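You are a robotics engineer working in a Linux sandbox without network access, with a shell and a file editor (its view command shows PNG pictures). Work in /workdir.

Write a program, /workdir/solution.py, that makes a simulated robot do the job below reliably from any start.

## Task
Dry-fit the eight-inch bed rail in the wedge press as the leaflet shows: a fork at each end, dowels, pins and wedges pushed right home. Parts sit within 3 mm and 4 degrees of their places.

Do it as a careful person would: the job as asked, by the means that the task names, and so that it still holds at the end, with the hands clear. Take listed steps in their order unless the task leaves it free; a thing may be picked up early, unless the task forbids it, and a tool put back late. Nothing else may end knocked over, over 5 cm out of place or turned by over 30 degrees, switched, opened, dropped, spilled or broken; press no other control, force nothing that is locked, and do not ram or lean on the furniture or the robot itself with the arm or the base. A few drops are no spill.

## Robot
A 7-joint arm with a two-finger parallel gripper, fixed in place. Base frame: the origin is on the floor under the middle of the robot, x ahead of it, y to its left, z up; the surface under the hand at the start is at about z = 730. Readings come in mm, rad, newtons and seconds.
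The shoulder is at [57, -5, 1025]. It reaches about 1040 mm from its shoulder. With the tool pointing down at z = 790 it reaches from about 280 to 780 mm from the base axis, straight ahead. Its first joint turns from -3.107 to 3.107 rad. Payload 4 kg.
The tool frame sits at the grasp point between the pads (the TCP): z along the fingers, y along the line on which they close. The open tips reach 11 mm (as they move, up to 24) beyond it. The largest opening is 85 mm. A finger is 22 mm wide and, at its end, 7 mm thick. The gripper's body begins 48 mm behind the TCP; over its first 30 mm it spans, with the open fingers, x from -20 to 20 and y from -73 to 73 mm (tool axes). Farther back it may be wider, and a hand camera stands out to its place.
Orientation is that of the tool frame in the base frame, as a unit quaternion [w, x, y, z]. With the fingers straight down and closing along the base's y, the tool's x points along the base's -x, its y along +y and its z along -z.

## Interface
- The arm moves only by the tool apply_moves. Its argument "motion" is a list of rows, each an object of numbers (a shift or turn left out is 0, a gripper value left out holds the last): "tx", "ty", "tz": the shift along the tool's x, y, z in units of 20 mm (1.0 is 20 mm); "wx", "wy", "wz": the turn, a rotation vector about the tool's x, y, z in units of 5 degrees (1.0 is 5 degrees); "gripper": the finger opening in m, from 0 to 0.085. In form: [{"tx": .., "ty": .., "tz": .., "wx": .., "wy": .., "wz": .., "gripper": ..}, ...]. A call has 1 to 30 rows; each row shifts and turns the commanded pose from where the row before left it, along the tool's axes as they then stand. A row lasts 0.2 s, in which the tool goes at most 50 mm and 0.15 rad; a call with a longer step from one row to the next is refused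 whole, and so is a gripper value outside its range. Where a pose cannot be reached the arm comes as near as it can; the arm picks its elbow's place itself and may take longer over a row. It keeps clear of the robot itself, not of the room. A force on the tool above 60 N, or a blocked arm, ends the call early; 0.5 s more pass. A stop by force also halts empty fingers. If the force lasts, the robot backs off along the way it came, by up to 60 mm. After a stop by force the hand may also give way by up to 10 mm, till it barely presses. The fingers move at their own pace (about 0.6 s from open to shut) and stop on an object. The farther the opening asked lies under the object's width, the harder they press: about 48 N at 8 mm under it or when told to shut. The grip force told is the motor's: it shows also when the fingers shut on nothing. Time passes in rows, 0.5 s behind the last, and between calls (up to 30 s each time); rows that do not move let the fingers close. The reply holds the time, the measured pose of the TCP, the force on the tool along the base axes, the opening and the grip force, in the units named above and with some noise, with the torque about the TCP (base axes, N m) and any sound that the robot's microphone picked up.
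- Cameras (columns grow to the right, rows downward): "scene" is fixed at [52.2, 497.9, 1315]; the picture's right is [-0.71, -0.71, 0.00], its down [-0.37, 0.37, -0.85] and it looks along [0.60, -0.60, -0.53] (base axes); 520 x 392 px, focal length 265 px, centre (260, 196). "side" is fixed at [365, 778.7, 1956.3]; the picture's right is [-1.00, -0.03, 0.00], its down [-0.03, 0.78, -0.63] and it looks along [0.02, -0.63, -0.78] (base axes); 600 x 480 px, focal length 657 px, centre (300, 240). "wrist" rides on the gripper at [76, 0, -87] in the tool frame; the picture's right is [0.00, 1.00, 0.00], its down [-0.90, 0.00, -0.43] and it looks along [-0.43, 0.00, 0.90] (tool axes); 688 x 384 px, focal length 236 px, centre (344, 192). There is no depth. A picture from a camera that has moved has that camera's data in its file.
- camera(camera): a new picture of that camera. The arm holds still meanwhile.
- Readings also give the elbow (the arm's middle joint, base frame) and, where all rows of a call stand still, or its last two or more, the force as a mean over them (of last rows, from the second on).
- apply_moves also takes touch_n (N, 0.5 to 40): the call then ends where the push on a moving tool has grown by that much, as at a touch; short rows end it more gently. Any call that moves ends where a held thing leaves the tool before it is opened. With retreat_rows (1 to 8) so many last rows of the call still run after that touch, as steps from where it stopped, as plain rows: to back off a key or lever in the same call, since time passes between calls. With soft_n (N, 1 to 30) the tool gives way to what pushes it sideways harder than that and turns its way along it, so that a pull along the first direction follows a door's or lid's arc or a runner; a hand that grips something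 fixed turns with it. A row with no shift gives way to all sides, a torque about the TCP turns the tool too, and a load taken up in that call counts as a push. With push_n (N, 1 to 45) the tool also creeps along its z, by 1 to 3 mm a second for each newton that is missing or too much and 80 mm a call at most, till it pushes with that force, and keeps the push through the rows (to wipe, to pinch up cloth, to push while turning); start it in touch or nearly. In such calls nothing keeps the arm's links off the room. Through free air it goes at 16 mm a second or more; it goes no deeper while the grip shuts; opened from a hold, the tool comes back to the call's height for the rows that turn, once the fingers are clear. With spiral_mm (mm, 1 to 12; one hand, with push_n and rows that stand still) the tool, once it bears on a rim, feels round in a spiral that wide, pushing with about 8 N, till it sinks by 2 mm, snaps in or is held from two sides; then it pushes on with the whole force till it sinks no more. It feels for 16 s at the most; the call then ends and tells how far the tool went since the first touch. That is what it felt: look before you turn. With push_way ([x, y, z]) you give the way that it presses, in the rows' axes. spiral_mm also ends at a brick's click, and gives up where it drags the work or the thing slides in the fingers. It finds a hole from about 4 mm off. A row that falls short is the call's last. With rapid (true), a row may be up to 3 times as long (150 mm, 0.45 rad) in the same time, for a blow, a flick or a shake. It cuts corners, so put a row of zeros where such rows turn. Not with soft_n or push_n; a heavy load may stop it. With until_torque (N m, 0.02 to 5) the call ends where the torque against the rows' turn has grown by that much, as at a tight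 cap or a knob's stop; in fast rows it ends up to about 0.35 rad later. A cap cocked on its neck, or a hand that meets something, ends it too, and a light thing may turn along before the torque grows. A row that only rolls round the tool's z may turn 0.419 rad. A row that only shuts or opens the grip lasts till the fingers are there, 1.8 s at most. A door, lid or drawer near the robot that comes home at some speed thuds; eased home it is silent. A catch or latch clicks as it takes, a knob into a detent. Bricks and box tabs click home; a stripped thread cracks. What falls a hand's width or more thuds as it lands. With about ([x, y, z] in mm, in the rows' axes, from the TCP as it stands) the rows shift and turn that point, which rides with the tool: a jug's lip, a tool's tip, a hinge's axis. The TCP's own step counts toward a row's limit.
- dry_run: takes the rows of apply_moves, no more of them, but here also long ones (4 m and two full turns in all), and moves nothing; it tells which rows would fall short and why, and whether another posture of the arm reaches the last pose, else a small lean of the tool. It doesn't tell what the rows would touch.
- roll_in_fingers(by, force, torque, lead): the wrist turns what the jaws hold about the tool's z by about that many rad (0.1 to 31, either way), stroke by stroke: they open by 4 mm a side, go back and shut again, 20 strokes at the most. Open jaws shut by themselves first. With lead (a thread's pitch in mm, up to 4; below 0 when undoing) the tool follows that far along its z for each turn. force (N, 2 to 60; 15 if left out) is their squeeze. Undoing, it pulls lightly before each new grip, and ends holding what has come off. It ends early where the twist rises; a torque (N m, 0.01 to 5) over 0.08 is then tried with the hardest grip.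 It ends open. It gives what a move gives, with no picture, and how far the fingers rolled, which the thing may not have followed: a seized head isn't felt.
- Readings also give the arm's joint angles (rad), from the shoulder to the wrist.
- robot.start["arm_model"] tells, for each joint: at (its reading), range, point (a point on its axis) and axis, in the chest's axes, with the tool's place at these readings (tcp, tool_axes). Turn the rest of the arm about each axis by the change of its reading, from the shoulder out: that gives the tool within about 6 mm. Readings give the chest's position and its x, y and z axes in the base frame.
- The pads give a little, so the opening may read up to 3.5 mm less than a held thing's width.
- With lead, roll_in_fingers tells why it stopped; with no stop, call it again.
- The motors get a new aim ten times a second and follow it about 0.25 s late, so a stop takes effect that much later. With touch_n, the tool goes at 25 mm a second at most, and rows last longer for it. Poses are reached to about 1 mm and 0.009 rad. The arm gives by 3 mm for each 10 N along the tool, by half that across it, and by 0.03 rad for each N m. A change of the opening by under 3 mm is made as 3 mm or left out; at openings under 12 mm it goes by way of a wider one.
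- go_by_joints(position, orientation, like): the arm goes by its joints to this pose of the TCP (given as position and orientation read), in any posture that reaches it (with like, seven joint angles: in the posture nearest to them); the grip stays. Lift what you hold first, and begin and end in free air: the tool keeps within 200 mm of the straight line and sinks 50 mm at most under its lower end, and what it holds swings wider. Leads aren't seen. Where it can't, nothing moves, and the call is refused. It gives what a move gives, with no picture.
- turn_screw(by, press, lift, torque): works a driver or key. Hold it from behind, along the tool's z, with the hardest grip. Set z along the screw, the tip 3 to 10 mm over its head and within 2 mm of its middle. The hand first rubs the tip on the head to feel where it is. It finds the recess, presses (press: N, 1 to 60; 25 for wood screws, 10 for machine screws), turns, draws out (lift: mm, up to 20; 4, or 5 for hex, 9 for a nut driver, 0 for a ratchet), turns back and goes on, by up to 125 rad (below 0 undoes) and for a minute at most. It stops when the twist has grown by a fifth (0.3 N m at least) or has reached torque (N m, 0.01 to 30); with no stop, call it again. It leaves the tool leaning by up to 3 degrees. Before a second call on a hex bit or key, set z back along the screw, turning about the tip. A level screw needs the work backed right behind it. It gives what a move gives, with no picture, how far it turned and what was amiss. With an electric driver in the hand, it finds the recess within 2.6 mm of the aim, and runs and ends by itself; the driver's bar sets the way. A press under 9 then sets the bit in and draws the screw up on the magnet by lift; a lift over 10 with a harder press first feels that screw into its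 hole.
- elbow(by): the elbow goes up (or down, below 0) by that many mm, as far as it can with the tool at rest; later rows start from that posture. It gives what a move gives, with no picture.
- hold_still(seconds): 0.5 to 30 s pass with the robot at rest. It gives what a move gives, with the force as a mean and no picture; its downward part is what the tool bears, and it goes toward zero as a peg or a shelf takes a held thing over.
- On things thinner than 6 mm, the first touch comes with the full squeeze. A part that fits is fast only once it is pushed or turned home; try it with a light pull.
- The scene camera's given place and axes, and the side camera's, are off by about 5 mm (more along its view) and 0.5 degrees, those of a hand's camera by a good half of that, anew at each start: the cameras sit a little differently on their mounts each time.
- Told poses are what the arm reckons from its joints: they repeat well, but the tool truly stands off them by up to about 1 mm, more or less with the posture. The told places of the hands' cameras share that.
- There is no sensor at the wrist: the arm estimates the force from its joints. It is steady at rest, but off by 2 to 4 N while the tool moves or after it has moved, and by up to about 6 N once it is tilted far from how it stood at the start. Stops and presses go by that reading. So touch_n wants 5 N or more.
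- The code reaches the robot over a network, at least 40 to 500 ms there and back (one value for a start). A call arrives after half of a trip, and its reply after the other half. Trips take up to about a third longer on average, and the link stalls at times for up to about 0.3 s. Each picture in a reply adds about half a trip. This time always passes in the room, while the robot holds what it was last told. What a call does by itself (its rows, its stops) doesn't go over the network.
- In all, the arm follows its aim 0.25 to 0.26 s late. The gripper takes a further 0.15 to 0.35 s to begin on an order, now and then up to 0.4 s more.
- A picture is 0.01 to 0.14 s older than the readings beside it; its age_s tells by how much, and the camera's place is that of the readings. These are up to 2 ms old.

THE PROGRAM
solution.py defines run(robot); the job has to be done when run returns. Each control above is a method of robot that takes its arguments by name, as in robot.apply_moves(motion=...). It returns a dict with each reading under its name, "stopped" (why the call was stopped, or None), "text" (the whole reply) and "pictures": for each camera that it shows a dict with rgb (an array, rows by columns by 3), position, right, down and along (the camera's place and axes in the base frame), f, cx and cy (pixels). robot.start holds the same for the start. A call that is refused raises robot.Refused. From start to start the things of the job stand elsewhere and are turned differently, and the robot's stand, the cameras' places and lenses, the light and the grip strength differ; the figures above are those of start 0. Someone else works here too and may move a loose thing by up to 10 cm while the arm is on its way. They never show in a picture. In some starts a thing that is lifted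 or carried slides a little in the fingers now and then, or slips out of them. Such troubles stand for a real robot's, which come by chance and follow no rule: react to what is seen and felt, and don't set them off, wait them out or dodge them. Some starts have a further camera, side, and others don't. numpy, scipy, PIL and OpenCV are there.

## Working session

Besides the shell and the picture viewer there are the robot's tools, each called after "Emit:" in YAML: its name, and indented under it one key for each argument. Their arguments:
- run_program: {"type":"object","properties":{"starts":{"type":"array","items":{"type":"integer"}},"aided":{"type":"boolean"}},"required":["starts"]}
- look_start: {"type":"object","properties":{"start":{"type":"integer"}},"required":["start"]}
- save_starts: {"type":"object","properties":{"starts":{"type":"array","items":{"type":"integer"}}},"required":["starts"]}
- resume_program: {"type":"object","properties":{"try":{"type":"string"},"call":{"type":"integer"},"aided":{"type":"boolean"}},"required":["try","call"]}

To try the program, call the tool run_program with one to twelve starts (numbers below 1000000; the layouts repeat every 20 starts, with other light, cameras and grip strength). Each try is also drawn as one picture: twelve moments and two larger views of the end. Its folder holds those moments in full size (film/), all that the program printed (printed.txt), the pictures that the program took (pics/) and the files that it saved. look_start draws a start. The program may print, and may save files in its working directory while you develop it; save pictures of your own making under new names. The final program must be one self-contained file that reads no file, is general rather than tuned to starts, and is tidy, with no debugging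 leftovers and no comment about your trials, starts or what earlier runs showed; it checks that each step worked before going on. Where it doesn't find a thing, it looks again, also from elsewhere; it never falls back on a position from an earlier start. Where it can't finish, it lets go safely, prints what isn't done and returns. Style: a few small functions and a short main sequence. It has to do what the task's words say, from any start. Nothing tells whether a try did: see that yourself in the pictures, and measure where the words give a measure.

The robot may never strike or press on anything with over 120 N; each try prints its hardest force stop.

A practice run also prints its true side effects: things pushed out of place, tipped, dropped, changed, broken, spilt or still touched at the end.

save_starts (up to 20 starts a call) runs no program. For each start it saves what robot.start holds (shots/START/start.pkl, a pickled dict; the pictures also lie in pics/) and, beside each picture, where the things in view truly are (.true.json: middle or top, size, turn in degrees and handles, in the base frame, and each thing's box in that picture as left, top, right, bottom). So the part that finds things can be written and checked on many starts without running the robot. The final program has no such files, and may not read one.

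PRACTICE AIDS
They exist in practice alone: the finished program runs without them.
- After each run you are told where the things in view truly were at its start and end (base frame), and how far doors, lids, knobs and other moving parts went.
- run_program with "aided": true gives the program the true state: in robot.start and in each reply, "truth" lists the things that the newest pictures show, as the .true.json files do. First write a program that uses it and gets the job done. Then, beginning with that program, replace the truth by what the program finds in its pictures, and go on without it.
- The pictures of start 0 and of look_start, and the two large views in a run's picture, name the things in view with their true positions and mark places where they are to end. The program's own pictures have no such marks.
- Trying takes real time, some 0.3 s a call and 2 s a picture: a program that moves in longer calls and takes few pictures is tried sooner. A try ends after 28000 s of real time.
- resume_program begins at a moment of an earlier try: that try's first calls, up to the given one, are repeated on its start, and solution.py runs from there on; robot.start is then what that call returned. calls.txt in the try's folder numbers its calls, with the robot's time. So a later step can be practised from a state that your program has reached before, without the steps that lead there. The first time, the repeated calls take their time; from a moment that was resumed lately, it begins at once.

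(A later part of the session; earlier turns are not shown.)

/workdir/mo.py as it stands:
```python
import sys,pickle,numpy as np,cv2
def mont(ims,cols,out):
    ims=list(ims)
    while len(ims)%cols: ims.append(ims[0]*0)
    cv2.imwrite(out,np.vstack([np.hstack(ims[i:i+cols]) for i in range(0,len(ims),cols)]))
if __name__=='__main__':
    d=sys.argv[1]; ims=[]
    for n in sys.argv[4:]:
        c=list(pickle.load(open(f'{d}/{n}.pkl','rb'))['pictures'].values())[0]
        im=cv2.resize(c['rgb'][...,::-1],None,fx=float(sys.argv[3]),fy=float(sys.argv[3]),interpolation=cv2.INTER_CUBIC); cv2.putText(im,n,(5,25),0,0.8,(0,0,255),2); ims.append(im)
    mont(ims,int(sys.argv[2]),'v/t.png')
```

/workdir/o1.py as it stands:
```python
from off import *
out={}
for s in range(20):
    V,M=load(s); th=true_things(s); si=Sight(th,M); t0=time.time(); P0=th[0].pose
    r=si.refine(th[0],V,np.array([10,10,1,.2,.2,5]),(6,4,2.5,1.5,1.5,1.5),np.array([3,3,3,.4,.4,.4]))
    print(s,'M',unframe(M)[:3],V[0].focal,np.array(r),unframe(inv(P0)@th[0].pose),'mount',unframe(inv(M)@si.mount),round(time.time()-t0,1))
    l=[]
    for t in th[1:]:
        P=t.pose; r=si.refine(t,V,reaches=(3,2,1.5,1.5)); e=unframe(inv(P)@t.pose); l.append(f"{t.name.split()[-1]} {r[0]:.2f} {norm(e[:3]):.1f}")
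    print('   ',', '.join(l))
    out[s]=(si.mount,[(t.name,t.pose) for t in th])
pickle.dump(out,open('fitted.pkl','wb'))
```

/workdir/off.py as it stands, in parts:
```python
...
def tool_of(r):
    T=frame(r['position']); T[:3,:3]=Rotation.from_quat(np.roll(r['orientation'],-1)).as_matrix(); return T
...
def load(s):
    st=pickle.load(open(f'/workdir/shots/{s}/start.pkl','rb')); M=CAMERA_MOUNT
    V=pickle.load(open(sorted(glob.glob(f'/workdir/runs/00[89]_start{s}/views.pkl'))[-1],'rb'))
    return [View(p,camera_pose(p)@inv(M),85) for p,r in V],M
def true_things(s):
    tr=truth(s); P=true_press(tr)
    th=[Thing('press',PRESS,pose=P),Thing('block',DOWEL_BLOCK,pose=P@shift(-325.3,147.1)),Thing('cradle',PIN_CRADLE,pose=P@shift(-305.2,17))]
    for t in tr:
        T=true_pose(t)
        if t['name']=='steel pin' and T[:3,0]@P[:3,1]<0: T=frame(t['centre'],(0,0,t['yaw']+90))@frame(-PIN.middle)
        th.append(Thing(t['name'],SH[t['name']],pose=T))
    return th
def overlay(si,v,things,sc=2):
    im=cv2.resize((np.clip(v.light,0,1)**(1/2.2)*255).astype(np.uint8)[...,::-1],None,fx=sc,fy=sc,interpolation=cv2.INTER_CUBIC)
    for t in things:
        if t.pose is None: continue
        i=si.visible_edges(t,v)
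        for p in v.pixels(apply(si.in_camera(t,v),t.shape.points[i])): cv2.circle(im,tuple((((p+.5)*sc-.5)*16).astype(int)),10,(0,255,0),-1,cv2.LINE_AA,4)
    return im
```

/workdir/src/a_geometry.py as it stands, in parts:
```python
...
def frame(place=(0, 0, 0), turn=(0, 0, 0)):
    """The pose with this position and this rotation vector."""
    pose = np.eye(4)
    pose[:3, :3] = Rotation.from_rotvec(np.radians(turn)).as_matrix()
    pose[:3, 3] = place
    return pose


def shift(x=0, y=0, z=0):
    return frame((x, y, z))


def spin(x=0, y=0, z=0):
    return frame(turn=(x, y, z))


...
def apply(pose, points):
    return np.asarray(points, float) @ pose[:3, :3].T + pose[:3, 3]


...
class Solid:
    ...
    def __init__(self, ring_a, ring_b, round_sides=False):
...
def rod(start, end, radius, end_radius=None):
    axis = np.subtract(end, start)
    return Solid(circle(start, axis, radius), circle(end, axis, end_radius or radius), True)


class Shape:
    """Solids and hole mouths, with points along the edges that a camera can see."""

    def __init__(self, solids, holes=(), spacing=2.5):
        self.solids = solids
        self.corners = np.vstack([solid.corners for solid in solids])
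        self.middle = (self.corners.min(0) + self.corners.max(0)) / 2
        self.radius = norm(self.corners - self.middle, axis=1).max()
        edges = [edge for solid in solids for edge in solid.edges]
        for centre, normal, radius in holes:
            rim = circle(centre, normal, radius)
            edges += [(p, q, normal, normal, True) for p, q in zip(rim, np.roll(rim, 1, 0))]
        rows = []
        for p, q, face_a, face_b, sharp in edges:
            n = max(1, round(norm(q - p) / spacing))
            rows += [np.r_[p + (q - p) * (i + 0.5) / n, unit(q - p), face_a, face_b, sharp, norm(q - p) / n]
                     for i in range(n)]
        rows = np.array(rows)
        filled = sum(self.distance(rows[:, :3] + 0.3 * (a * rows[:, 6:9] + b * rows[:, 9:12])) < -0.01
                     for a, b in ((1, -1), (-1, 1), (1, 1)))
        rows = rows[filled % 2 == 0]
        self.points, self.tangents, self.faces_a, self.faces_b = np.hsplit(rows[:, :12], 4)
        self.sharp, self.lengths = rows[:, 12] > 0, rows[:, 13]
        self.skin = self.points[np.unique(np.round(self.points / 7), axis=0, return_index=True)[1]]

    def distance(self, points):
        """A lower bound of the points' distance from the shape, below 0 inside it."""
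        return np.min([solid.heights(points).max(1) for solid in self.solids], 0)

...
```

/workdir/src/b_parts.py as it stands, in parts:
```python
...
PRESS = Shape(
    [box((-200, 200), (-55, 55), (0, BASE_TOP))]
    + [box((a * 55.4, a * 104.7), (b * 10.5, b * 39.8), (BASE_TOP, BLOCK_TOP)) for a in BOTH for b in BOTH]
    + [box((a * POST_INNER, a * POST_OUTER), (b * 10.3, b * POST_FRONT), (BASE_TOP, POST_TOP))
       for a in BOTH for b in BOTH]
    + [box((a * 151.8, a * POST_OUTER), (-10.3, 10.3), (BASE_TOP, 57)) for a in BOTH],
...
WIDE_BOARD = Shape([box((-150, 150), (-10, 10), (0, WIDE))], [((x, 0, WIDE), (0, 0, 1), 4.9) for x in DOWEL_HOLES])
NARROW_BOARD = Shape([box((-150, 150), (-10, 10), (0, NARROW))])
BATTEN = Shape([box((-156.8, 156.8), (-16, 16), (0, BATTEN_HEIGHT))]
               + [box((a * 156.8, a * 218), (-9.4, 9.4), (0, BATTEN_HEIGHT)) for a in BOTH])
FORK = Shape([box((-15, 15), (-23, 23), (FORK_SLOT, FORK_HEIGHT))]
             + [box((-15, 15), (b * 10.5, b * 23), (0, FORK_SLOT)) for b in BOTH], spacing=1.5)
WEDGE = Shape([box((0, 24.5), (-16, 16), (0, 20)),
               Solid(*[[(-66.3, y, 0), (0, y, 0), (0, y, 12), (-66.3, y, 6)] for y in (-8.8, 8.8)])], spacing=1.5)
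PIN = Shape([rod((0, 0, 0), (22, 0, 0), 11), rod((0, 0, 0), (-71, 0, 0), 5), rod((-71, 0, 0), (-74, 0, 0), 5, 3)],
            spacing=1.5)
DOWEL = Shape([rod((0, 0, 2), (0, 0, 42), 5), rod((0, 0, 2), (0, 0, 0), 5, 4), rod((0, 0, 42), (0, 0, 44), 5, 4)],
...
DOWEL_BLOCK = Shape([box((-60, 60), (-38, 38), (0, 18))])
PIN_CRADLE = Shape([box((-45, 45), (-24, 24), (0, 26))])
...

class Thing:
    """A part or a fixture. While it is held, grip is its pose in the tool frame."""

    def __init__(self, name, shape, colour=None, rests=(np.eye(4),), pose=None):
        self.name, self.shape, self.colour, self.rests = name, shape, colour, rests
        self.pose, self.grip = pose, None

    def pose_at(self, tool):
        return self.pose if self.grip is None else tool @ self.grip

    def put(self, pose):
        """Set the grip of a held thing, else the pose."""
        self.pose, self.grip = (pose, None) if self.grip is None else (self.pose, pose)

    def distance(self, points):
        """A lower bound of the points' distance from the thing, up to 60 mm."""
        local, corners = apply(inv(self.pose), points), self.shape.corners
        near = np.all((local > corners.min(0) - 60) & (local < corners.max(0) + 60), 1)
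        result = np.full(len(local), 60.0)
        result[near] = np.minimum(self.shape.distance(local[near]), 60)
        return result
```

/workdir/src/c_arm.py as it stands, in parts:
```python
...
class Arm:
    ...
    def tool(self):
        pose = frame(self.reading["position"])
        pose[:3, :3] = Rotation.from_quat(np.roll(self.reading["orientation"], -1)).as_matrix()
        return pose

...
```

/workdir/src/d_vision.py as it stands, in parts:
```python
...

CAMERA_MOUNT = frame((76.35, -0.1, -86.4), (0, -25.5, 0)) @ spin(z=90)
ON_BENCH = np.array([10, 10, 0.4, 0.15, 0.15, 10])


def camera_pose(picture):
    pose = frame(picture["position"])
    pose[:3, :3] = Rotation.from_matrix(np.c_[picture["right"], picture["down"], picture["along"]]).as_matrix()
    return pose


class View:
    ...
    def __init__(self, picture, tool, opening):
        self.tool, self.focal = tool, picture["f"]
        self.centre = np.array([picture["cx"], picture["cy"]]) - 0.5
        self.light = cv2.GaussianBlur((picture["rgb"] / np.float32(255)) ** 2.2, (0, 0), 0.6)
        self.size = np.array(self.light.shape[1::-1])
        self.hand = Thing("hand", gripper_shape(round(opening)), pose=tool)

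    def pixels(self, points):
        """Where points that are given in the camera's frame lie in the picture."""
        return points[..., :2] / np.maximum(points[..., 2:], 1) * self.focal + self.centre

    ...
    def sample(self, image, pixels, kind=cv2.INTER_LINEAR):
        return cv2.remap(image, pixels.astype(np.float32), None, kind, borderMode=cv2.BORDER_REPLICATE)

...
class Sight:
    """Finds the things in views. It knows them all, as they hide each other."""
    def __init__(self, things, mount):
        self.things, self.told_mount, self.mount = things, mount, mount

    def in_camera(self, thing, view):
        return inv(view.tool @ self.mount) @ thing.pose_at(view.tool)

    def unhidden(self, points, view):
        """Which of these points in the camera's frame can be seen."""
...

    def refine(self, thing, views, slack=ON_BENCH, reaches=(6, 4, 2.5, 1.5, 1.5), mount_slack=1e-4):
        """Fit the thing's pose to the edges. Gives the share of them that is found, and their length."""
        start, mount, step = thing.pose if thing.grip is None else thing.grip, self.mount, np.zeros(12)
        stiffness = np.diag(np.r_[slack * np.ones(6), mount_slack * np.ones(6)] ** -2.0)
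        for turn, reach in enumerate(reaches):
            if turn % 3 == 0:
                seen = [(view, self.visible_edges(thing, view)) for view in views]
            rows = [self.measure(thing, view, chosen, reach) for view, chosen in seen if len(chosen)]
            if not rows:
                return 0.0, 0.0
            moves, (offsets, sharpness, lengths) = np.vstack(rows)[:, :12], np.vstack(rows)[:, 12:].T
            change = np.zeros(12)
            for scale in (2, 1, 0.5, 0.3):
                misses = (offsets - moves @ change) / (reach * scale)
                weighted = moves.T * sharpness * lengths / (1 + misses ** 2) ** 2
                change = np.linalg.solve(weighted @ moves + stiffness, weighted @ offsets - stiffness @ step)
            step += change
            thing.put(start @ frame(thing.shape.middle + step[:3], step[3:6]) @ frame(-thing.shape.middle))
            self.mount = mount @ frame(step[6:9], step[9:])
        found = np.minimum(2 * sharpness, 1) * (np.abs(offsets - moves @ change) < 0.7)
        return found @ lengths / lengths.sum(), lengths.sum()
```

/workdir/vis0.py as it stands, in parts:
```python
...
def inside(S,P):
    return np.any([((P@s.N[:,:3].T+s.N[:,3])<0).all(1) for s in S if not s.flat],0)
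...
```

```bash
cd /workdir && python - <<'E'
p='/workdir/off.py'; s=open(p).read()
s=s.replace("M=CAMERA_MOUNT","M=inv(tool_of(st))@camera_pose(st['pictures']['wrist'])"); open(p,'w').write(s)
p='/workdir/src/d_vision.py'; s=open(p).read()
s=s.replace("CAMERA_MOUNT = frame((76.35, -0.1, -86.4), (0, -25.5, 0)) @ spin(z=90)\n",""); open(p,'w').write(s)
E
python o1.py >/dev/null; cat > o3.py <<'E'
from off import *
F=pickle.load(open('fitted.pkl','rb')); rng=np.random.default_rng(0); D={}
def feat(c): c=np.log(c+.002); return np.stack([c[...,0]-c[...,1],c[...,1]-c[...,2],c[...,1]],-1)
for s in range(20):
    V,M=load(s); th=true_things(s); si=Sight(th,M); si.mount=F[s][0]
    for t,(n,p) in zip(th,F[s][1]): t.pose=p
    P=th[0].pose; d={}
    pts=apply(P,np.c_[rng.uniform(-450,400,2000),rng.uniform(-70,180,2000),np.zeros(2000)]); c=[]
    for v in V:
        q=apply(inv(v.tool@si.mount),pts); ok=si.unhidden(q,v)
        if ok.any(): c.append(v.sample(v.light,v.pixels(q[ok])[None])[0])
    mat=np.median(feat(np.vstack(c)),0); d['mat']=feat(np.vstack(c))
    for t in th:
        lo,hi=t.shape.corners.min(0),t.shape.corners.max(0); p=rng.uniform(lo,hi,(3000,3)); p=p[t.shape.distance(p)<-2][:400]
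        if t.shape is PIN: p=p[p[:,0]>2]
        si.things=[o for o in th if o is not t]; c=[]
        for v in V:
            q=apply(si.in_camera(t,v),p); ok=si.unhidden(q,v)
            if ok.any(): c.append(v.sample(v.light,v.pixels(q[ok])[None])[0])
        d[t.name]=np.vstack([d.get(t.name,np.zeros((0,3))),feat(np.vstack(c))])
    D[s]=d; print(s,'mat',mat,' '.join(f"{k.split()[0][:4]} {np.median(x,0)}" for k,x in d.items() if k.split()[0] in('press','shouldered','red','walnut')))
pickle.dump(D,open('col.pkl','wb'))
for k in D[0]:
    for nrm in (0,1):
        x=np.vstack([D[s][k]-nrm*(np.median(D[s]['mat'],0)-np.mean([np.median(D[q]['mat'],0) for q in D],0)) for s in D]); print(k,nrm,np.percentile(x,[5,50,95],axis=0).T.ravel())
E
python o3.py
```

```text
0 mat [-0.28 -0.36 -2.09] pres [ 0.38  0.62 -0.93] shou [ 0.11  0.28 -0.18] waln [ 0.71  0.46 -3.09] red [ 1.22  0.2  -2.07]
1 mat [-0.25 -0.3  -1.81] pres [ 0.37  0.64 -0.75] shou [ 0.    0.14 -0.03] waln [ 0.73  0.51 -3.03] red [ 1.15  0.26 -1.7 ]
2 mat [-0.33 -0.35 -2.22] pres [ 0.34  0.63 -1.06] shou [ 0.06  0.27 -0.22] waln [ 0.65  0.46 -3.14] red [ 1.15  0.23 -2.09]
3 mat [-0.34 -0.38 -2.12] pres [ 0.34  0.59 -1.01] shou [ 0.09  0.25 -0.17] waln [ 0.65  0.45 -3.22] red [ 1.23  0.22 -2.11]
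4 mat [-0.09 -0.1  -2.15] pres [ 0.54  0.88 -0.9 ] shou [ 0.12  0.46 -0.14] waln [ 0.9   0.73 -3.05] red [ 1.3   0.45 -1.79]
5 mat [-0.37 -0.56 -3.32] pres [ 0.35  0.48 -2.18] shou [ 0.07  0.13 -1.31] waln [ 0.63  0.28 -4.31] red [ 1.12  0.01 -3.02]
6 mat [-0.13 -0.32 -2.12] pres [ 0.52  0.67 -1.01] shou [ 0.15  0.25 -0.2 ] waln [ 0.86  0.5  -3.16] red [ 1.38  0.25 -2.07]
7 mat [-0.28 -0.33 -2.06] pres [ 0.37  0.63 -0.89] shou [ 0.07  0.26 -0.09] waln [ 0.72  0.5  -3.08] red [ 1.2   0.24 -1.81]
8 mat [-0.21 -0.38 -2.04] pres [ 0.42  0.59 -0.88] shou [ 0.06  0.13 -0.24] waln [ 0.8   0.46 -3.14] red [ 1.23  0.2  -1.89]
9 mat [-0.26 -0.25 -1.88] pres [ 0.4   0.73 -0.79] shou [ 0.01  0.29 -0.01] waln [ 0.71  0.57 -2.81] red [ 1.2   0.32 -1.7 ]
10 mat [-0.14 -0.2  -2.17] pres [ 0.46  0.74 -0.99] shou [ 0.1   0.36 -0.13] waln [ 0.82  0.6  -2.94] red [ 1.4   0.38 -1.97]
11 mat [-0.27 -0.3  -1.84] pres [ 0.38  0.67 -0.7 ] shou [ 0.    0.19 -0.01] waln [ 0.71  0.51 -2.82] red [ 1.22  0.24 -1.76]
12 mat [-0.34 -0.37 -2.34] pres [ 0.34  0.61 -1.23] shou [ 0.01  0.16 -0.53] waln [ 0.68  0.46 -3.33] red [ 1.19  0.23 -2.25]
13 mat [-0.21 -0.18 -2.33] pres [ 0.45  0.81 -1.1 ] shou [ 0.16  0.44 -0.23] waln [ 0.75  0.63 -3.24] red [ 1.38  0.42 -2.21]
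14 mat [-0.13 -0.23 -2.56] pres [ 0.54  0.78 -1.3 ] shou [ 0.29  0.43 -0.5 ] waln [ 0.84  0.58 -3.28] red [ 1.35  0.31 -2.28]
15 mat [-0.25 -0.34 -1.95] pres [ 0.37  0.6  -0.84] shou [ 0.06  0.21 -0.15] waln [ 0.74  0.48 -2.94] red [ 1.28  0.24 -1.94]
16 mat [-0.3  -0.38 -2.45] pres [ 0.41  0.64 -1.35] shou [ 0.13  0.28 -0.46] waln [ 0.69  0.44 -3.5 ] red [ 1.19  0.17 -2.27]
17 mat [-0.25 -0.41 -2.07] pres [ 0.41  0.58 -0.91] shou [ 0.03  0.14 -0.15] waln [ 0.76  0.43 -3.2 ] red [ 1.24  0.19 -1.85]
18 mat [-0.35 -0.48 -2.33] pres [ 0.33  0.51 -1.09] shou [ 0.06  0.16 -0.23] waln [ 0.64  0.35 -3.1 ] red [ 1.18  0.1  -2.09]
19 mat [-0.26 -0.22 -2.36] pres [ 0.42  0.8  -1.32] shou [ 0.12  0.4  -0.41] waln [ 0.72  0.6  -3.28] red [ 1.25  0.36 -2.26]
mat 0 [-0.4  -0.25  0.28 -0.52 -0.32  0.21 -3.53 -2.2  -1.48]
mat 1 [-0.34 -0.25  0.26 -0.4  -0.32  0.2  -3.36 -2.21 -1.62]
press 0 [ 0.2   0.4   0.65  0.42  0.66  0.96 -2.74 -1.07 -0.3 ]
press 1 [ 0.2   0.41  0.6   0.48  0.66  0.89 -2.66 -1.07 -0.41]
block 0 [ 0.21  0.28  0.43  0.35  0.51  0.7  -1.66 -0.71 -0.36]
block 1 [ 0.22  0.3   0.35  0.45  0.52  0.59 -1.23 -0.75 -0.47]
cradle 0 [ 0.18  0.27  0.42  0.31  0.49  0.68 -1.91 -0.79 -0.33]
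cradle 1 [ 0.19  0.29  0.36  0.37  0.5   0.59 -1.62 -0.81 -0.44]
wide cherry board 0 [ 0.23  0.68  0.98  0.36  0.66  0.93 -3.34 -2.13 -0.27]
wide cherry board 1 [ 0.19  0.7   0.91  0.41  0.67  0.83 -3.14 -2.24 -0.4 ]
narrow cherry board 0 [ 0.38  0.58  0.88  0.39  0.58  0.88 -3.18 -1.35 -0.44]
narrow cherry board 1 [ 0.33  0.6   0.8   0.45  0.57  0.78 -3.05 -1.23 -0.54]
shouldered batten 0 [-0.    0.08  0.27  0.09  0.26  0.46 -1.38 -0.22 -0.  ]
shouldered batten 1 [-0.05  0.1   0.2   0.1   0.28  0.37 -1.05 -0.29 -0.03]
walnut fork 0 [ 0.55  0.73  0.93  0.25  0.5   0.74 -4.71 -3.18 -2.51]
walnut fork 1 [ 0.57  0.74  0.86  0.32  0.5   0.66 -4.6  -3.2  -2.63]
steel pin 0 [-1.11 -0.84 -0.49 -1.18 -0.94 -0.68 -3.23 -1.95 -1.29]
steel pin 1 [-1.08 -0.85 -0.55 -1.1  -0.95 -0.76 -3.1  -1.97 -1.42]
red wedge 0 [ 0.9   1.25  1.6   0.05  0.26  0.48 -3.18 -2.04 -1.3 ]
red wedge 1 [ 0.9   1.25  1.58  0.15  0.25  0.42 -2.99 -2.05 -1.42]
fluted dowel 0 [ 0.14  0.27  0.46  0.28  0.48  0.76 -2.28 -1.04 -0.36]
fluted dowel 1 [ 0.15  0.28  0.4   0.33  0.49  0.69 -2.12 -1.07 -0.44]
```

```bash
cd /workdir && cat >> src/d_vision.py <<'E'

    def likeness(self, view, colour):
        """How well each pixel matches the colour."""
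        middle, spread = np.float32(colour)
        return 1 / (1 + (np.sum(((view.tones - self.cast - middle) / spread) ** 2, 2) / 5) ** 3)

    def open_pixels(self, view, sought):
        """The pixels that show neither the hand nor a known thing that may hide the one sought."""
        mask = np.ones(view.light.shape[:2], np.float32)
        for thing in [view.hand] + [t for t in self.things if t.pose is not None and t is not sought]:
            for solid in thing.shape.solids if thing.hides_others else ():
                corners = apply(self.in_camera(thing, view), solid.corners)
                if corners[:, 2].min() > 2:
                    cv2.fillConvexPoly(mask, cv2.convexHull(view.pixels(corners).astype(np.int32)), 0)
        return mask

    def colour_slices(self, thing, views, planes, cells):
        """On each plane: how well the views agree that the thing's colour is there."""
        totals = np.zeros((len(planes), cells[1], cells[0], 2), np.float32)
        for view in views:
            mask = self.open_pixels(view, thing)
            layers = np.dstack([mask * (1 - self.likeness(view, thing.colour)), mask])
            for total, plane in zip(totals, planes):
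                rays = (inv(view.tool @ self.mount) @ plane)[:3, [0, 1, 3]]
                warp = np.vstack([rays[:2] * view.focal + np.outer(view.centre, rays[2]), rays[2]])
                ahead = rays[2, 0] * np.arange(cells[0]) + rays[2, 1] * np.arange(cells[1])[:, None] + rays[2, 2] > 20
                total += ahead[..., None] * cv2.warpPerspective(
                    layers, warp, cells, flags=cv2.INTER_LINEAR | cv2.WARP_INVERSE_MAP)
        return np.clip((totals[..., 1] - 1.5 * totals[..., 0] + 0.1) / (totals[..., 1] + 0.3), 0, 1)

    def guesses(self, thing, views, ground, span, rest):
        """Poses on the ground, at most span from its origin, where the colour has the thing's outline."""
        body = thing.shape.painted
        corners = apply(rest, body.corners)
        radius, low, high = norm(corners[:, :2], axis=1).max(), corners[:, 2].min(), corners[:, 2].max()
        cell, heights = np.clip(radius / 14, 1.5, 4), low + (high - low) * np.array([0.05, 0.5, 0.93])
        half, n = np.ceil(np.divide(span, cell)).astype(int), int(radius / cell) + 5
        planes = [ground @ shift(*-half * cell, z) @ np.diag([cell, cell, 1, 1]) for z in heights]
        slices = self.colour_slices(thing, views, planes, tuple(2 * half + 1))
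        grid = np.mgrid[-n:n + 1, -n:n + 1][::-1].reshape(2, -1).T * cell
        gaps = [body.distance(apply(inv(rest), np.c_[grid, np.full(len(grid), z)])).reshape(2 * n + 1, -1)
                for z in heights]
        masks = [(gap < 0, (gap > cell) & (gap < 4 * cell)) for gap in gaps]
        kernels = [np.float32(inside / inside.sum() - ring / ring.sum()) for inside, ring in masks]
        found = []
        for yaw in np.linspace(0, 360, int(3.2 * radius / cell), endpoint=False):
            turn = cv2.getRotationMatrix2D((n, n), -yaw, 1)
            score = np.mean([cv2.filter2D(layer, -1, cv2.warpAffine(kernel, turn, kernel.shape))
                             for layer, kernel in zip(slices, kernels)], 0)
            peaks = np.argwhere((score >= cv2.dilate(score, np.ones((9, 9)))) & (score > max(0.12, 0.6 * score.max())))
            found += [(score[row, column], ground @ frame((*((column, row) - half) * cell, 0), (0, 0, yaw)) @ rest)
                      for row, column in peaks[np.argsort(-score[tuple(peaks.T)])[:4]]]
        return found

    def search(self, thing, views, ground, span, tries=6):
        """Set the thing to its likeliest pose. Gives the merit of that pose."""
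        thing.pose, tried, results = None, [], [(0, None)]
        guesses = [guess for rest in thing.rests for guess in self.guesses(thing, views, ground, span, rest)]
        for score, pose in sorted(guesses, key=lambda guess: -guess[0]):
            corners = apply(pose, thing.shape.corners)
            if len(tried) < tries and all(
                    norm(corners[:, None] - other, axis=2).min(1).max() > 6 + thing.shape.radius / 8 for other in tried):
                tried.append(corners)
                thing.pose = pose
                share, length = self.refine(thing, views, resting_slack(pose), (6, 4, 3, 2.5, 1.5, 1.5))
                results.append((share * length / (length + 30) * score ** 0.25, thing.pose, share, score))
        self.results = results[1:]
        merit, thing.pose = max(results, key=lambda result: result[0])[:2]
        return merit
E
python - <<'E'
p='/workdir/src/d_vision.py'; s=open(p).read()
s=s.replace('''ON_BENCH = np.array([10, 10, 0.4, 0.15, 0.15, 10])

''','''def resting_slack(pose):
    """How far a thing on the bench may be off, along and about its own axes."""
    upright = np.abs(pose[2, :3]) > 0.8
    return np.r_[np.where(upright, 0.4, 10), np.where(upright, 10, 0.15)]

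''')
s=s.replace("slack=ON_BENCH,","slack,")
s=s.replace('''        self.size =''','''        self.tones = np.log(self.light + 0.002) @ np.float32([[1, 0, 0], [-1, 1, 1], [0, -1, 0]])
        self.size =''')
s=s.replace("self.things, self.told_mount, self.mount = things, mount, mount","self.things, self.told_mount, self.mount = things, mount, mount\n        self.cast = np.zeros(3, np.float32)")
s=s.replace('''    def likeness(''','''    def balance(self, views, points):
        """Learn the colour cast and the brightness from points on the mat."""
        tones = []
        for view in views:
            seen = apply(inv(view.tool @ self.mount), points)
            columns, rows = view.pixels(seen[self.unhidden(seen, view)]).astype(int).T
            tones.append(view.tones[rows, columns])
        self.cast = np.median(np.vstack(tones), 0) - np.float32(MAT_TONE)

    def likeness(''')
open(p,'w').write(s)
p='/workdir/src/a_geometry.py'; s=open(p).read()
s=s.replace("def __init__(self, solids, holes=(), spacing=2.5):\n        self.solids = solids","def __init__(self, solids, holes=(), spacing=2.5, painted=None):\n        self.solids, self.painted = solids, painted or self")
open(p,'w').write(s)
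p='/workdir/src/b_parts.py'; s=open(p).read()
s=s.replace('''PIN = Shape([rod((0, 0, 0), (22, 0, 0), 11), rod((0, 0, 0), (-71, 0, 0), 5), rod((-71, 0, 0), (-74, 0, 0), 5, 3)],
            spacing=1.5)''','''KNOB = Shape([rod((0, 0, 0), (22, 0, 0), 11)])
PIN = Shape(KNOB.solids + [rod((0, 0, 0), (-71, 0, 0), 5), rod((-71, 0, 0), (-74, 0, 0), 5, 3)],
            spacing=1.5, painted=KNOB)''')
s=s.replace('''

class Thing:''','''
# Colours are the middle and the spread of log(red / green), log(green / blue) and log(green).
MAT_TONE = (-0.25, -0.32, -2.21)
PINE, CHERRY = ((0.38, 0.62, -1.0), (0.16, 0.2, 1.2)), ((0.62, 0.62, -1.6), (0.22, 0.16, 1.2))
MAPLE, WALNUT = ((0.08, 0.25, -0.3), (0.09, 0.12, 0.6)), ((0.73, 0.5, -3.4), (0.13, 0.13, 0.7))
RED, BLUE = ((1.25, 0.26, -2.05), (0.25, 0.12, 0.7)), ((-0.83, -0.93, -2.0), (0.2, 0.18, 0.8))
BEECH = ((0.28, 0.49, -1.1), (0.1, 0.13, 0.7))


class Thing:''')
s=s.replace("self.pose, self.grip = pose, None","self.pose, self.grip = pose, None\n        self.hides_others = True")
open(p,'w').write(s)
E
cat > o4.py <<'E'
from off import *
F=pickle.load(open('fitted.pkl','rb'))
def err(t,s):
    c=apply(t.pose,t.shape.corners); return min(norm(c[:,None]-apply(p,t.shape.corners),axis=2).min(1).max() for n,p in F[s][1] if n==t.name)
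def rep(t,s,si,m):
    o=[]
    for r in si.results:
        P=t.pose; t.pose=r[1]; o.append((err(t,s),r[0],r[2],r[3])); t.pose=P
    good=[x for x in o if x[0]<6]; bad=[x for x in o if x[0]>=6]; f=lambda L:'%.2f(%.2f,%.2f)'%max(L,key=lambda x:x[1])[1:] if L else '-'
    return f"{t.name[:4]}{'' if t.pose is not None and err(t,s)<6 else ' WRONG'} {f(good)}/{f(bad)}"
for s in map(int,sys.argv[1:]):
    V,M=load(s); t0=time.time()
    press=Thing('press',PRESS,PINE); si=Sight([press],M)
    m=si.search(press,V[:4],shift(350,-150,730),(450,600)); l=[rep(press,s,si,m)]
    if press.pose[:3,1]@press.pose[:3,3]*1>0 and 0: pass
    if press.pose[:2,1]@press.pose[:2,3]>0: press.pose=press.pose@spin(z=180)
    si.refine(press,V,np.array([10,10,1,.2,.2,5]),(6,4,2.5,1.5,1.5,1.5),np.array([3,3,3,.4,.4,.4])); P=press.pose
    si.balance(V,apply(P,np.mgrid[-400:400:20,-70:150:20,0:1].reshape(3,-1).T))
    th=[Thing('wide cherry board',WIDE_BOARD,CHERRY,[shift(z=8),shift()]),Thing('narrow cherry board',NARROW_BOARD,CHERRY,[shift(z=8),shift()]),Thing('shouldered batten',BATTEN,MAPLE),
        Thing('block',DOWEL_BLOCK,BEECH),Thing('cradle',PIN_CRADLE,BEECH)]+[Thing('walnut fork',FORK,WALNUT) for _ in 'ab']+[Thing('red wedge',WEDGE,RED) for _ in 'ab']+[Thing('steel pin',PIN,BLUE,[shift(z=25)]) for _ in 'ab']
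    si.things+=th
    for t in th:
        m=si.search(t,V,P@shift(-50,0,0),(600,300)); l.append(rep(t,s,si,m))
        if t.name in('block','cradle'): t.hides_others=False
    print(s,round(time.time()-t0),'s',' '.join(l),flush=True)
E
sed -i 's/r=si.refine(t,V,reaches=/r=si.refine(t,V,resting_slack(P),reaches=/' o1.py; python o4.py 0 1 8
```

```text
0 21 s pres 0.67(0.80,0.52)/0.23(0.31,0.33) wide 0.73(0.90,0.45)/0.23(0.30,0.32) narr 0.75(0.86,0.61)/0.42(0.57,0.32) shou 0.75(0.78,0.86)/0.58(0.67,0.59) bloc 0.74(0.76,0.94)/0.22(0.25,0.62) crad 0.70(0.80,0.67)/0.25(0.29,0.58) waln 0.65(0.80,0.47)/0.23(0.30,0.35) waln 0.65(0.78,0.55)/0.23(0.29,0.42) red  0.72(0.80,0.70)/0.24(0.28,0.57) red  0.68(0.75,0.72)/0.30(0.36,0.52) stee 0.50(0.57,0.73)/0.41(0.47,0.72) stee 0.47(0.54,0.72)/0.36(0.41,0.71)
1 21 s pres 0.46(0.56,0.45)/0.24(0.32,0.31) wide 0.56(0.78,0.27)/0.28(0.36,0.36) narr 0.69(0.79,0.59)/0.45(0.61,0.32) shou 0.70(0.87,0.43)/0.46(0.58,0.41) bloc 0.73(0.76,0.88)/0.26(0.30,0.59) crad 0.70(0.82,0.61)/0.35(0.42,0.52) waln 0.66(0.77,0.60)/0.22(0.29,0.40) waln 0.66(0.78,0.55)/0.19(0.27,0.30) red  0.72(0.83,0.63)/- red  0.70(0.78,0.67)/0.43(0.53,0.46) stee 0.51(0.60,0.72)/0.38(0.45,0.70) stee 0.51(0.59,0.71)/0.38(0.45,0.69)
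8 20 s pres 0.55(0.72,0.36)/0.15(0.21,0.26) wide WRONG -/0.37(0.49,0.35) narr 0.54(0.64,0.52)/0.33(0.46,0.27) shou 0.70(0.74,0.82)/0.47(0.55,0.53) bloc 0.61(0.63,0.93)/0.24(0.27,0.61) crad 0.56(0.65,0.63)/0.25(0.30,0.57) waln 0.48(0.57,0.52)/0.23(0.32,0.32) waln 0.38(0.45,0.52)/0.23(0.31,0.32) red  0.63(0.69,0.73)/- red  0.59(0.65,0.72)/0.25(0.30,0.53) stee 0.42(0.50,0.65)/0.31(0.37,0.66) stee 0.41(0.48,0.67)/0.31(0.37,0.66)
```

```bash
cd /workdir && (OMP_NUM_THREADS=1 python o4.py 2 3 4 5 6 7 9 10 11 > a.txt & OMP_NUM_THREADS=1 python o4.py 12 13 14 15 16 17 18 19 > b.txt; wait; cat a.txt b.txt | sed 's/([0-9.]*,/(/g'); cat > o5.py <<'E'
from off import *
F=pickle.load(open('fitted.pkl','rb')); s=8
V,M=load(s); th=true_things(s); si=Sight(th,M); si.mount=F[s][0]
for t,(n,p) in zip(th,F[s][1]): t.pose=p
R=pickle.load(open(f'/workdir/runs/008_start{s}/views.pkl','rb'))
mont([cv2.resize(R[4][0]['rgb'][...,::-1],None,fx=2,fy=2,interpolation=cv2.INTER_CUBIC)[:600,200:1200],overlay(si,V[8],th)[:600,200:1200]],1,'v/t.png')
E
python o5.py
```

```text
2 22 s pres 0.67(0.40)/0.20(0.26) wide 0.71(0.44)/0.39(0.33) narr 0.78(0.55)/0.49(0.31) shou 0.88(0.89)/0.57(0.60) bloc 0.75(0.92)/0.24(0.60) crad 0.74(0.69)/0.26(0.56) waln 0.76(0.65)/- waln 0.75(0.52)/0.31(0.38) red  0.77(0.75)/- red  0.73(0.75)/0.32(0.51) stee 0.54(0.77)/0.41(0.74) stee 0.49(0.76)/0.43(0.73)
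3 22 s pres WRONG -/0.42(0.34) wide 0.75(0.47)/0.25(0.48) narr 0.78(0.61)/0.50(0.33) shou 0.81(0.88)/0.27(0.55) bloc 0.75(0.93)/0.23(0.61) crad 0.65(0.68)/0.27(0.57) waln 0.73(0.55)/0.31(0.42) waln 0.67(0.57)/0.21(0.23) red  0.72(0.64)/- red  0.71(0.73)/0.30(0.50) stee 0.53(0.70)/0.35(0.71) stee 0.44(0.72)/0.35(0.71)
4 22 s pres WRONG -/0.24(0.27) wide 0.50(0.28)/0.21(0.33) narr 0.69(0.50)/0.46(0.40) shou 0.74(0.47)/0.58(0.43) bloc 0.73(0.87)/0.23(0.48) crad 0.65(0.61)/0.34(0.51) waln 0.62(0.47)/0.28(0.40) waln 0.61(0.63)/0.23(0.42) red  0.71(0.69)/- red  0.71(0.68)/0.33(0.47) stee 0.48(0.78)/0.44(0.74) stee 0.52(0.73)/0.38(0.70)
5 23 s pres 0.58(0.37)/0.19(0.23) wide 0.71(0.45)/0.22(0.29) narr 0.75(0.56)/0.42(0.37) shou 0.79(0.80)/0.57(0.55) bloc 0.76(0.90)/0.19(0.60) crad 0.71(0.70)/0.22(0.55) waln 0.64(0.58)/0.24(0.37) waln 0.62(0.53)/0.24(0.37) red  0.72(0.74)/- red  0.70(0.68)/0.30(0.45) stee 0.51(0.72)/0.38(0.70) stee 0.47(0.69)/0.35(0.67)
6 23 s pres WRONG -/0.53(0.42) wide 0.69(0.29)/0.23(0.31) narr 0.74(0.49)/0.43(0.34) shou 0.79(0.74)/0.34(0.47) bloc 0.80(0.91)/0.25(0.60) crad 0.73(0.64)/0.33(0.51) waln 0.76(0.57)/0.30(0.36) waln 0.73(0.56)/0.31(0.36) red  0.78(0.74)/0.34(0.52) red  0.75(0.66)/0.30(0.46) stee 0.56(0.72)/0.48(0.69) stee 0.54(0.72)/0.48(0.69)
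7 23 s pres 0.47(0.51)/0.24(0.34) wide WRONG 0.31(0.40)/0.40(0.29) narr 0.78(0.56)/0.47(0.38) shou 0.85(0.88)/0.57(0.59) bloc 0.77(0.92)/0.26(0.61) crad 0.73(0.67)/0.29(0.51) waln 0.76(0.68)/0.23(0.38) waln 0.77(0.64)/0.32(0.42) red  0.74(0.72)/- red  0.74(0.68)/0.34(0.51) stee 0.53(0.74)/0.39(0.72) stee 0.60(0.72)/0.41(0.69)
9 22 s pres 0.50(0.35)/0.23(0.23) wide 0.73(0.37)/0.45(0.28) narr WRONG -/0.47(0.32) shou 0.84(0.83)/0.63(0.57) bloc 0.79(0.91)/0.25(0.59) crad 0.69(0.68)/0.27(0.51) waln 0.68(0.54)/0.28(0.35) waln 0.70(0.55)/0.25(0.29) red  0.72(0.76)/- red  0.72(0.76)/0.32(0.53) stee 0.54(0.74)/0.39(0.72) stee 0.53(0.73)/0.38(0.69)
10 23 s pres 0.69(0.40)/0.28(0.27) wide WRONG -/0.34(0.28) narr 0.71(0.45)/0.42(0.28) shou 0.80(0.65)/0.63(0.49) bloc 0.84(0.86)/0.29(0.59) crad 0.68(0.55)/0.32(0.50) waln 0.75(0.54)/0.30(0.41) waln 0.74(0.59)/0.27(0.34) red  0.74(0.59)/0.30(0.50) red  0.74(0.66)/0.34(0.50) stee 0.56(0.69)/0.50(0.67) stee 0.47(0.66)/0.45(0.64)
11 25 s pres 0.51(0.48)/0.23(0.31) wide 0.64(0.26)/0.24(0.20) narr WRONG -/0.73(0.50) shou 0.75(0.68)/0.52(0.54) bloc 0.76(0.92)/0.23(0.61) crad 0.73(0.66)/0.30(0.57) waln 0.73(0.57)/0.29(0.44) waln 0.71(0.59)/0.27(0.18) red  0.75(0.73)/- red  0.72(0.68)/0.23(0.46) stee 0.55(0.70)/0.35(0.70) stee 0.46(0.72)/0.36(0.69)
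12 22 s pres WRONG -/0.34(0.36) wide WRONG -/0.48(0.40) narr WRONG -/0.62(0.49) shou 0.63(0.85)/0.46(0.56) bloc 0.66(0.91)/0.28(0.60) crad 0.57(0.69)/0.21(0.50) waln 0.47(0.61)/0.21(0.35) waln 0.42(0.56)/0.21(0.35) red  0.71(0.63)/- red  0.63(0.58)/0.26(0.39) stee WRONG 0.39(0.73)/0.40(0.71) stee 0.38(0.66)/0.37(0.63)
13 22 s pres 0.65(0.45)/0.26(0.28) wide 0.74(0.40)/0.43(0.29) narr 0.79(0.60)/0.52(0.41) shou 0.84(0.87)/0.60(0.61) bloc 0.81(0.89)/0.29(0.60) crad 0.73(0.62)/0.33(0.53) waln 0.77(0.67)/0.35(0.38) waln 0.65(0.46)/0.35(0.38) red  0.77(0.60)/0.23(0.46) red  0.72(0.67)/0.48(0.46) stee 0.62(0.69)/0.47(0.66) stee 0.52(0.69)/0.47(0.66)
14 23 s pres 0.58(0.37)/0.20(0.30) wide 0.69(0.39)/0.36(0.21) narr 0.75(0.56)/0.45(0.38) shou 0.83(0.88)/0.55(0.61) bloc 0.77(0.91)/0.25(0.60) crad 0.73(0.66)/0.28(0.55) waln 0.70(0.51)/0.19(0.37) waln 0.66(0.56)/0.20(0.24) red  0.72(0.67)/0.24(0.51) red  0.71(0.68)/0.33(0.48) stee 0.55(0.72)/0.39(0.71) stee 0.51(0.73)/0.41(0.71)
15 24 s pres 0.47(0.49)/0.26(0.33) wide WRONG -/0.37(0.30) narr 0.63(0.47)/0.38(0.38) shou 0.84(0.85)/0.51(0.48) bloc 0.75(0.92)/0.24(0.61) crad 0.70(0.65)/0.27(0.51) waln 0.66(0.61)/- waln 0.66(0.53)/0.24(0.33) red  0.68(0.60)/- red  0.65(0.59)/0.21(0.42) stee 0.54(0.66)/0.43(0.66) stee 0.51(0.66)/0.44(0.66)
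16 24 s pres 0.47(0.50)/0.26(0.30) wide 0.72(0.42)/0.43(0.30) narr 0.79(0.59)/0.51(0.40) shou 0.83(0.83)/0.39(0.60) bloc 0.79(0.91)/0.27(0.60) crad 0.75(0.64)/0.34(0.56) waln 0.69(0.57)/0.30(0.42) waln 0.68(0.53)/0.30(0.42) red  0.75(0.71)/0.33(0.50) red  0.74(0.67)/0.32(0.48) stee 0.57(0.65)/0.32(0.66) stee 0.44(0.67)/0.41(0.64)
17 22 s pres 0.58(0.46)/0.28(0.42) wide WRONG -/0.41(0.20) narr 0.76(0.56)/0.20(0.24) shou 0.84(0.89)/0.58(0.57) bloc 0.84(0.90)/0.25(0.61) crad 0.71(0.64)/0.31(0.53) waln 0.75(0.55)/0.34(0.41) waln 0.70(0.51)/0.26(0.29) red  0.75(0.75)/- red  0.74(0.78)/0.34(0.53) stee 0.56(0.75)/0.46(0.72) stee 0.54(0.74)/0.41(0.70)
18 23 s pres WRONG -/0.42(0.41) wide 0.53(0.47)/0.29(0.33) narr 0.69(0.63)/0.51(0.33) shou 0.79(0.88)/0.57(0.61) bloc 0.62(0.90)/0.27(0.62) crad 0.54(0.60)/0.28(0.57) waln 0.57(0.54)/0.25(0.42) waln 0.55(0.44)/0.25(0.42) red  0.70(0.69)/- red  0.69(0.66)/0.31(0.44) stee 0.53(0.64)/0.31(0.62) stee 0.40(0.62)/0.34(0.61)
19 23 s pres 0.45(0.35)/0.16(0.23) wide 0.69(0.43)/0.37(0.30) narr 0.77(0.56)/0.48(0.37) shou 0.82(0.90)/0.53(0.62) bloc 0.76(0.92)/0.22(0.61) crad 0.70(0.70)/0.21(0.56) waln 0.70(0.63)/0.21(0.40) waln 0.62(0.59)/0.21(0.36) red  0.69(0.73)/- red  0.69(0.68)/0.30(0.47) stee 0.45(0.76)/0.36(0.75) stee 0.51(0.73)/0.37(0.71)
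```

View /workdir/v/t.png

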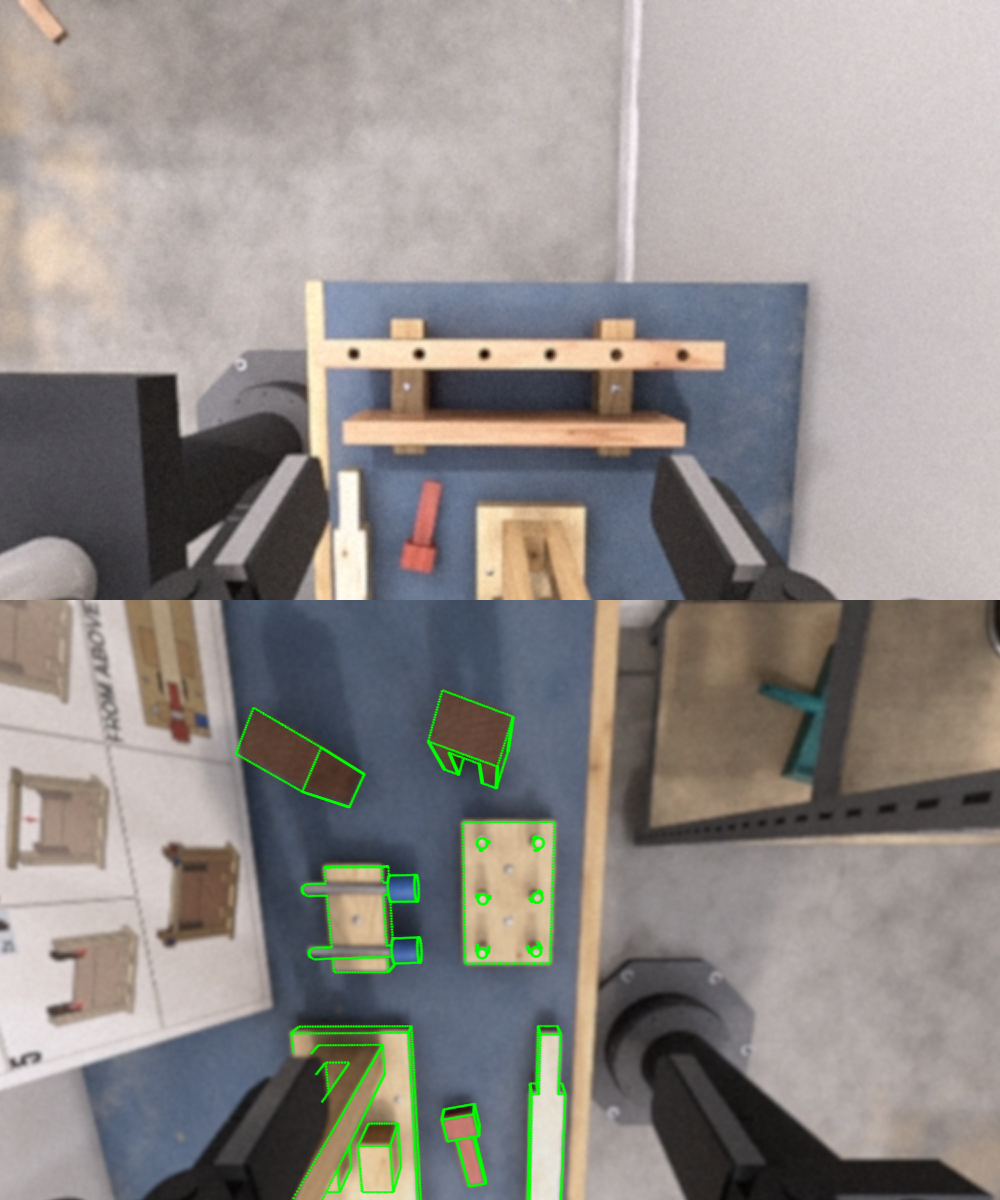

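```bash
cd /workdir && cat > o6.py <<'E'
import pickle,numpy as np
np.set_printoptions(precision=2,suppress=True,linewidth=200)
D=pickle.load(open('col.pkl','rb'))
for k in D[0]:
    x=np.vstack([D[s][k]-(np.median(D[s]['mat'],0)-(-.25,-.32,-2.21)) for s in D]); q=np.percentile(x[:,2],[0,10,30,50,70,90,100]); print(k)
    print('  ',' | '.join('%.2f±%.2f %.2f±%.2f L%.1f'%(np.median(y[:,0]),1.48*np.median(abs(y[:,0]-np.median(y[:,0]))),np.median(y[:,1]),1.48*np.median(abs(y[:,1]-np.median(y[:,1]))),np.median(y[:,2])) for a,b in zip(q,q[1:]) for y in [x[(x[:,2]>=a)&(x[:,2]<=b)]]))
E
python o6.py
```

```text
mat
   -0.19±0.16 -0.31±0.11 L-3.4 | -0.26±0.08 -0.33±0.06 L-2.7 | -0.26±0.07 -0.33±0.06 L-2.3 | -0.26±0.06 -0.33±0.05 L-2.1 | -0.25±0.04 -0.32±0.04 L-1.9 | -0.23±0.06 -0.29±0.06 L-1.6
press
   0.57±0.08 0.84±0.12 L-2.7 | 0.53±0.06 0.80±0.09 L-2.0 | 0.43±0.07 0.70±0.11 L-1.3 | 0.39±0.08 0.64±0.12 L-0.9 | 0.32±0.09 0.58±0.09 L-0.6 | 0.27±0.10 0.52±0.07 L-0.4
block
   0.32±0.04 0.55±0.06 L-1.2 | 0.31±0.03 0.53±0.03 L-0.9 | 0.30±0.03 0.52±0.03 L-0.8 | 0.30±0.03 0.52±0.03 L-0.7 | 0.30±0.04 0.51±0.03 L-0.6 | 0.29±0.04 0.51±0.03 L-0.5
cradle
   0.31±0.08 0.51±0.14 L-1.6 | 0.29±0.04 0.49±0.07 L-1.1 | 0.30±0.03 0.51±0.05 L-0.9 | 0.30±0.04 0.51±0.04 L-0.7 | 0.29±0.05 0.51±0.04 L-0.6 | 0.28±0.06 0.50±0.03 L-0.4
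wide cherry board
   0.87±0.09 0.78±0.08 L-3.1 | 0.82±0.08 0.75±0.07 L-2.6 | 0.78±0.07 0.73±0.06 L-2.4 | 0.64±0.13 0.65±0.11 L-2.0 | 0.42±0.16 0.49±0.05 L-0.6 | 0.25±0.22 0.45±0.05 L-0.4
narrow cherry board
   0.77±0.05 0.73±0.07 L-3.0 | 0.76±0.05 0.73±0.06 L-2.6 | 0.64±0.07 0.61±0.08 L-1.9 | 0.57±0.06 0.55±0.05 L-1.0 | 0.51±0.08 0.51±0.04 L-0.7 | 0.40±0.17 0.49±0.04 L-0.5
shouldered batten
   0.16±0.08 0.31±0.08 L-1.1 | 0.07±0.08 0.24±0.09 L-0.4 | 0.05±0.06 0.24±0.10 L-0.3 | 0.13±0.08 0.29±0.06 L-0.2 | 0.10±0.10 0.28±0.06 L-0.1 | 0.13±0.05 0.30±0.04 L-0.0
walnut fork
   0.75±0.10 0.45±0.12 L-4.6 | 0.77±0.07 0.52±0.09 L-3.8 | 0.78±0.07 0.54±0.08 L-3.3 | 0.75±0.06 0.51±0.07 L-3.1 | 0.71±0.04 0.49±0.04 L-2.8 | 0.67±0.05 0.48±0.05 L-2.6
steel pin
   -0.96±0.12 -1.06±0.07 L-3.1 | -0.99±0.10 -1.05±0.05 L-2.5 | -0.91±0.12 -0.99±0.07 L-2.1 | -0.81±0.12 -0.92±0.07 L-1.8 | -0.69±0.09 -0.85±0.07 L-1.6 | -0.63±0.06 -0.80±0.05 L-1.4
red wedge
   1.47±0.21 0.31±0.12 L-3.0 | 1.45±0.12 0.33±0.08 L-2.4 | 1.34±0.13 0.29±0.08 L-2.2 | 1.21±0.11 0.23±0.06 L-1.9 | 1.09±0.11 0.21±0.04 L-1.7 | 0.96±0.11 0.20±0.03 L-1.4
fluted dowel
   0.40±0.04 0.68±0.07 L-2.1 | 0.34±0.04 0.59±0.06 L-1.5 | 0.30±0.03 0.52±0.06 L-1.2 | 0.27±0.03 0.47±0.05 L-1.0 | 0.23±0.04 0.41±0.05 L-0.7 | 0.19±0.06 0.36±0.05 L-0.4
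```

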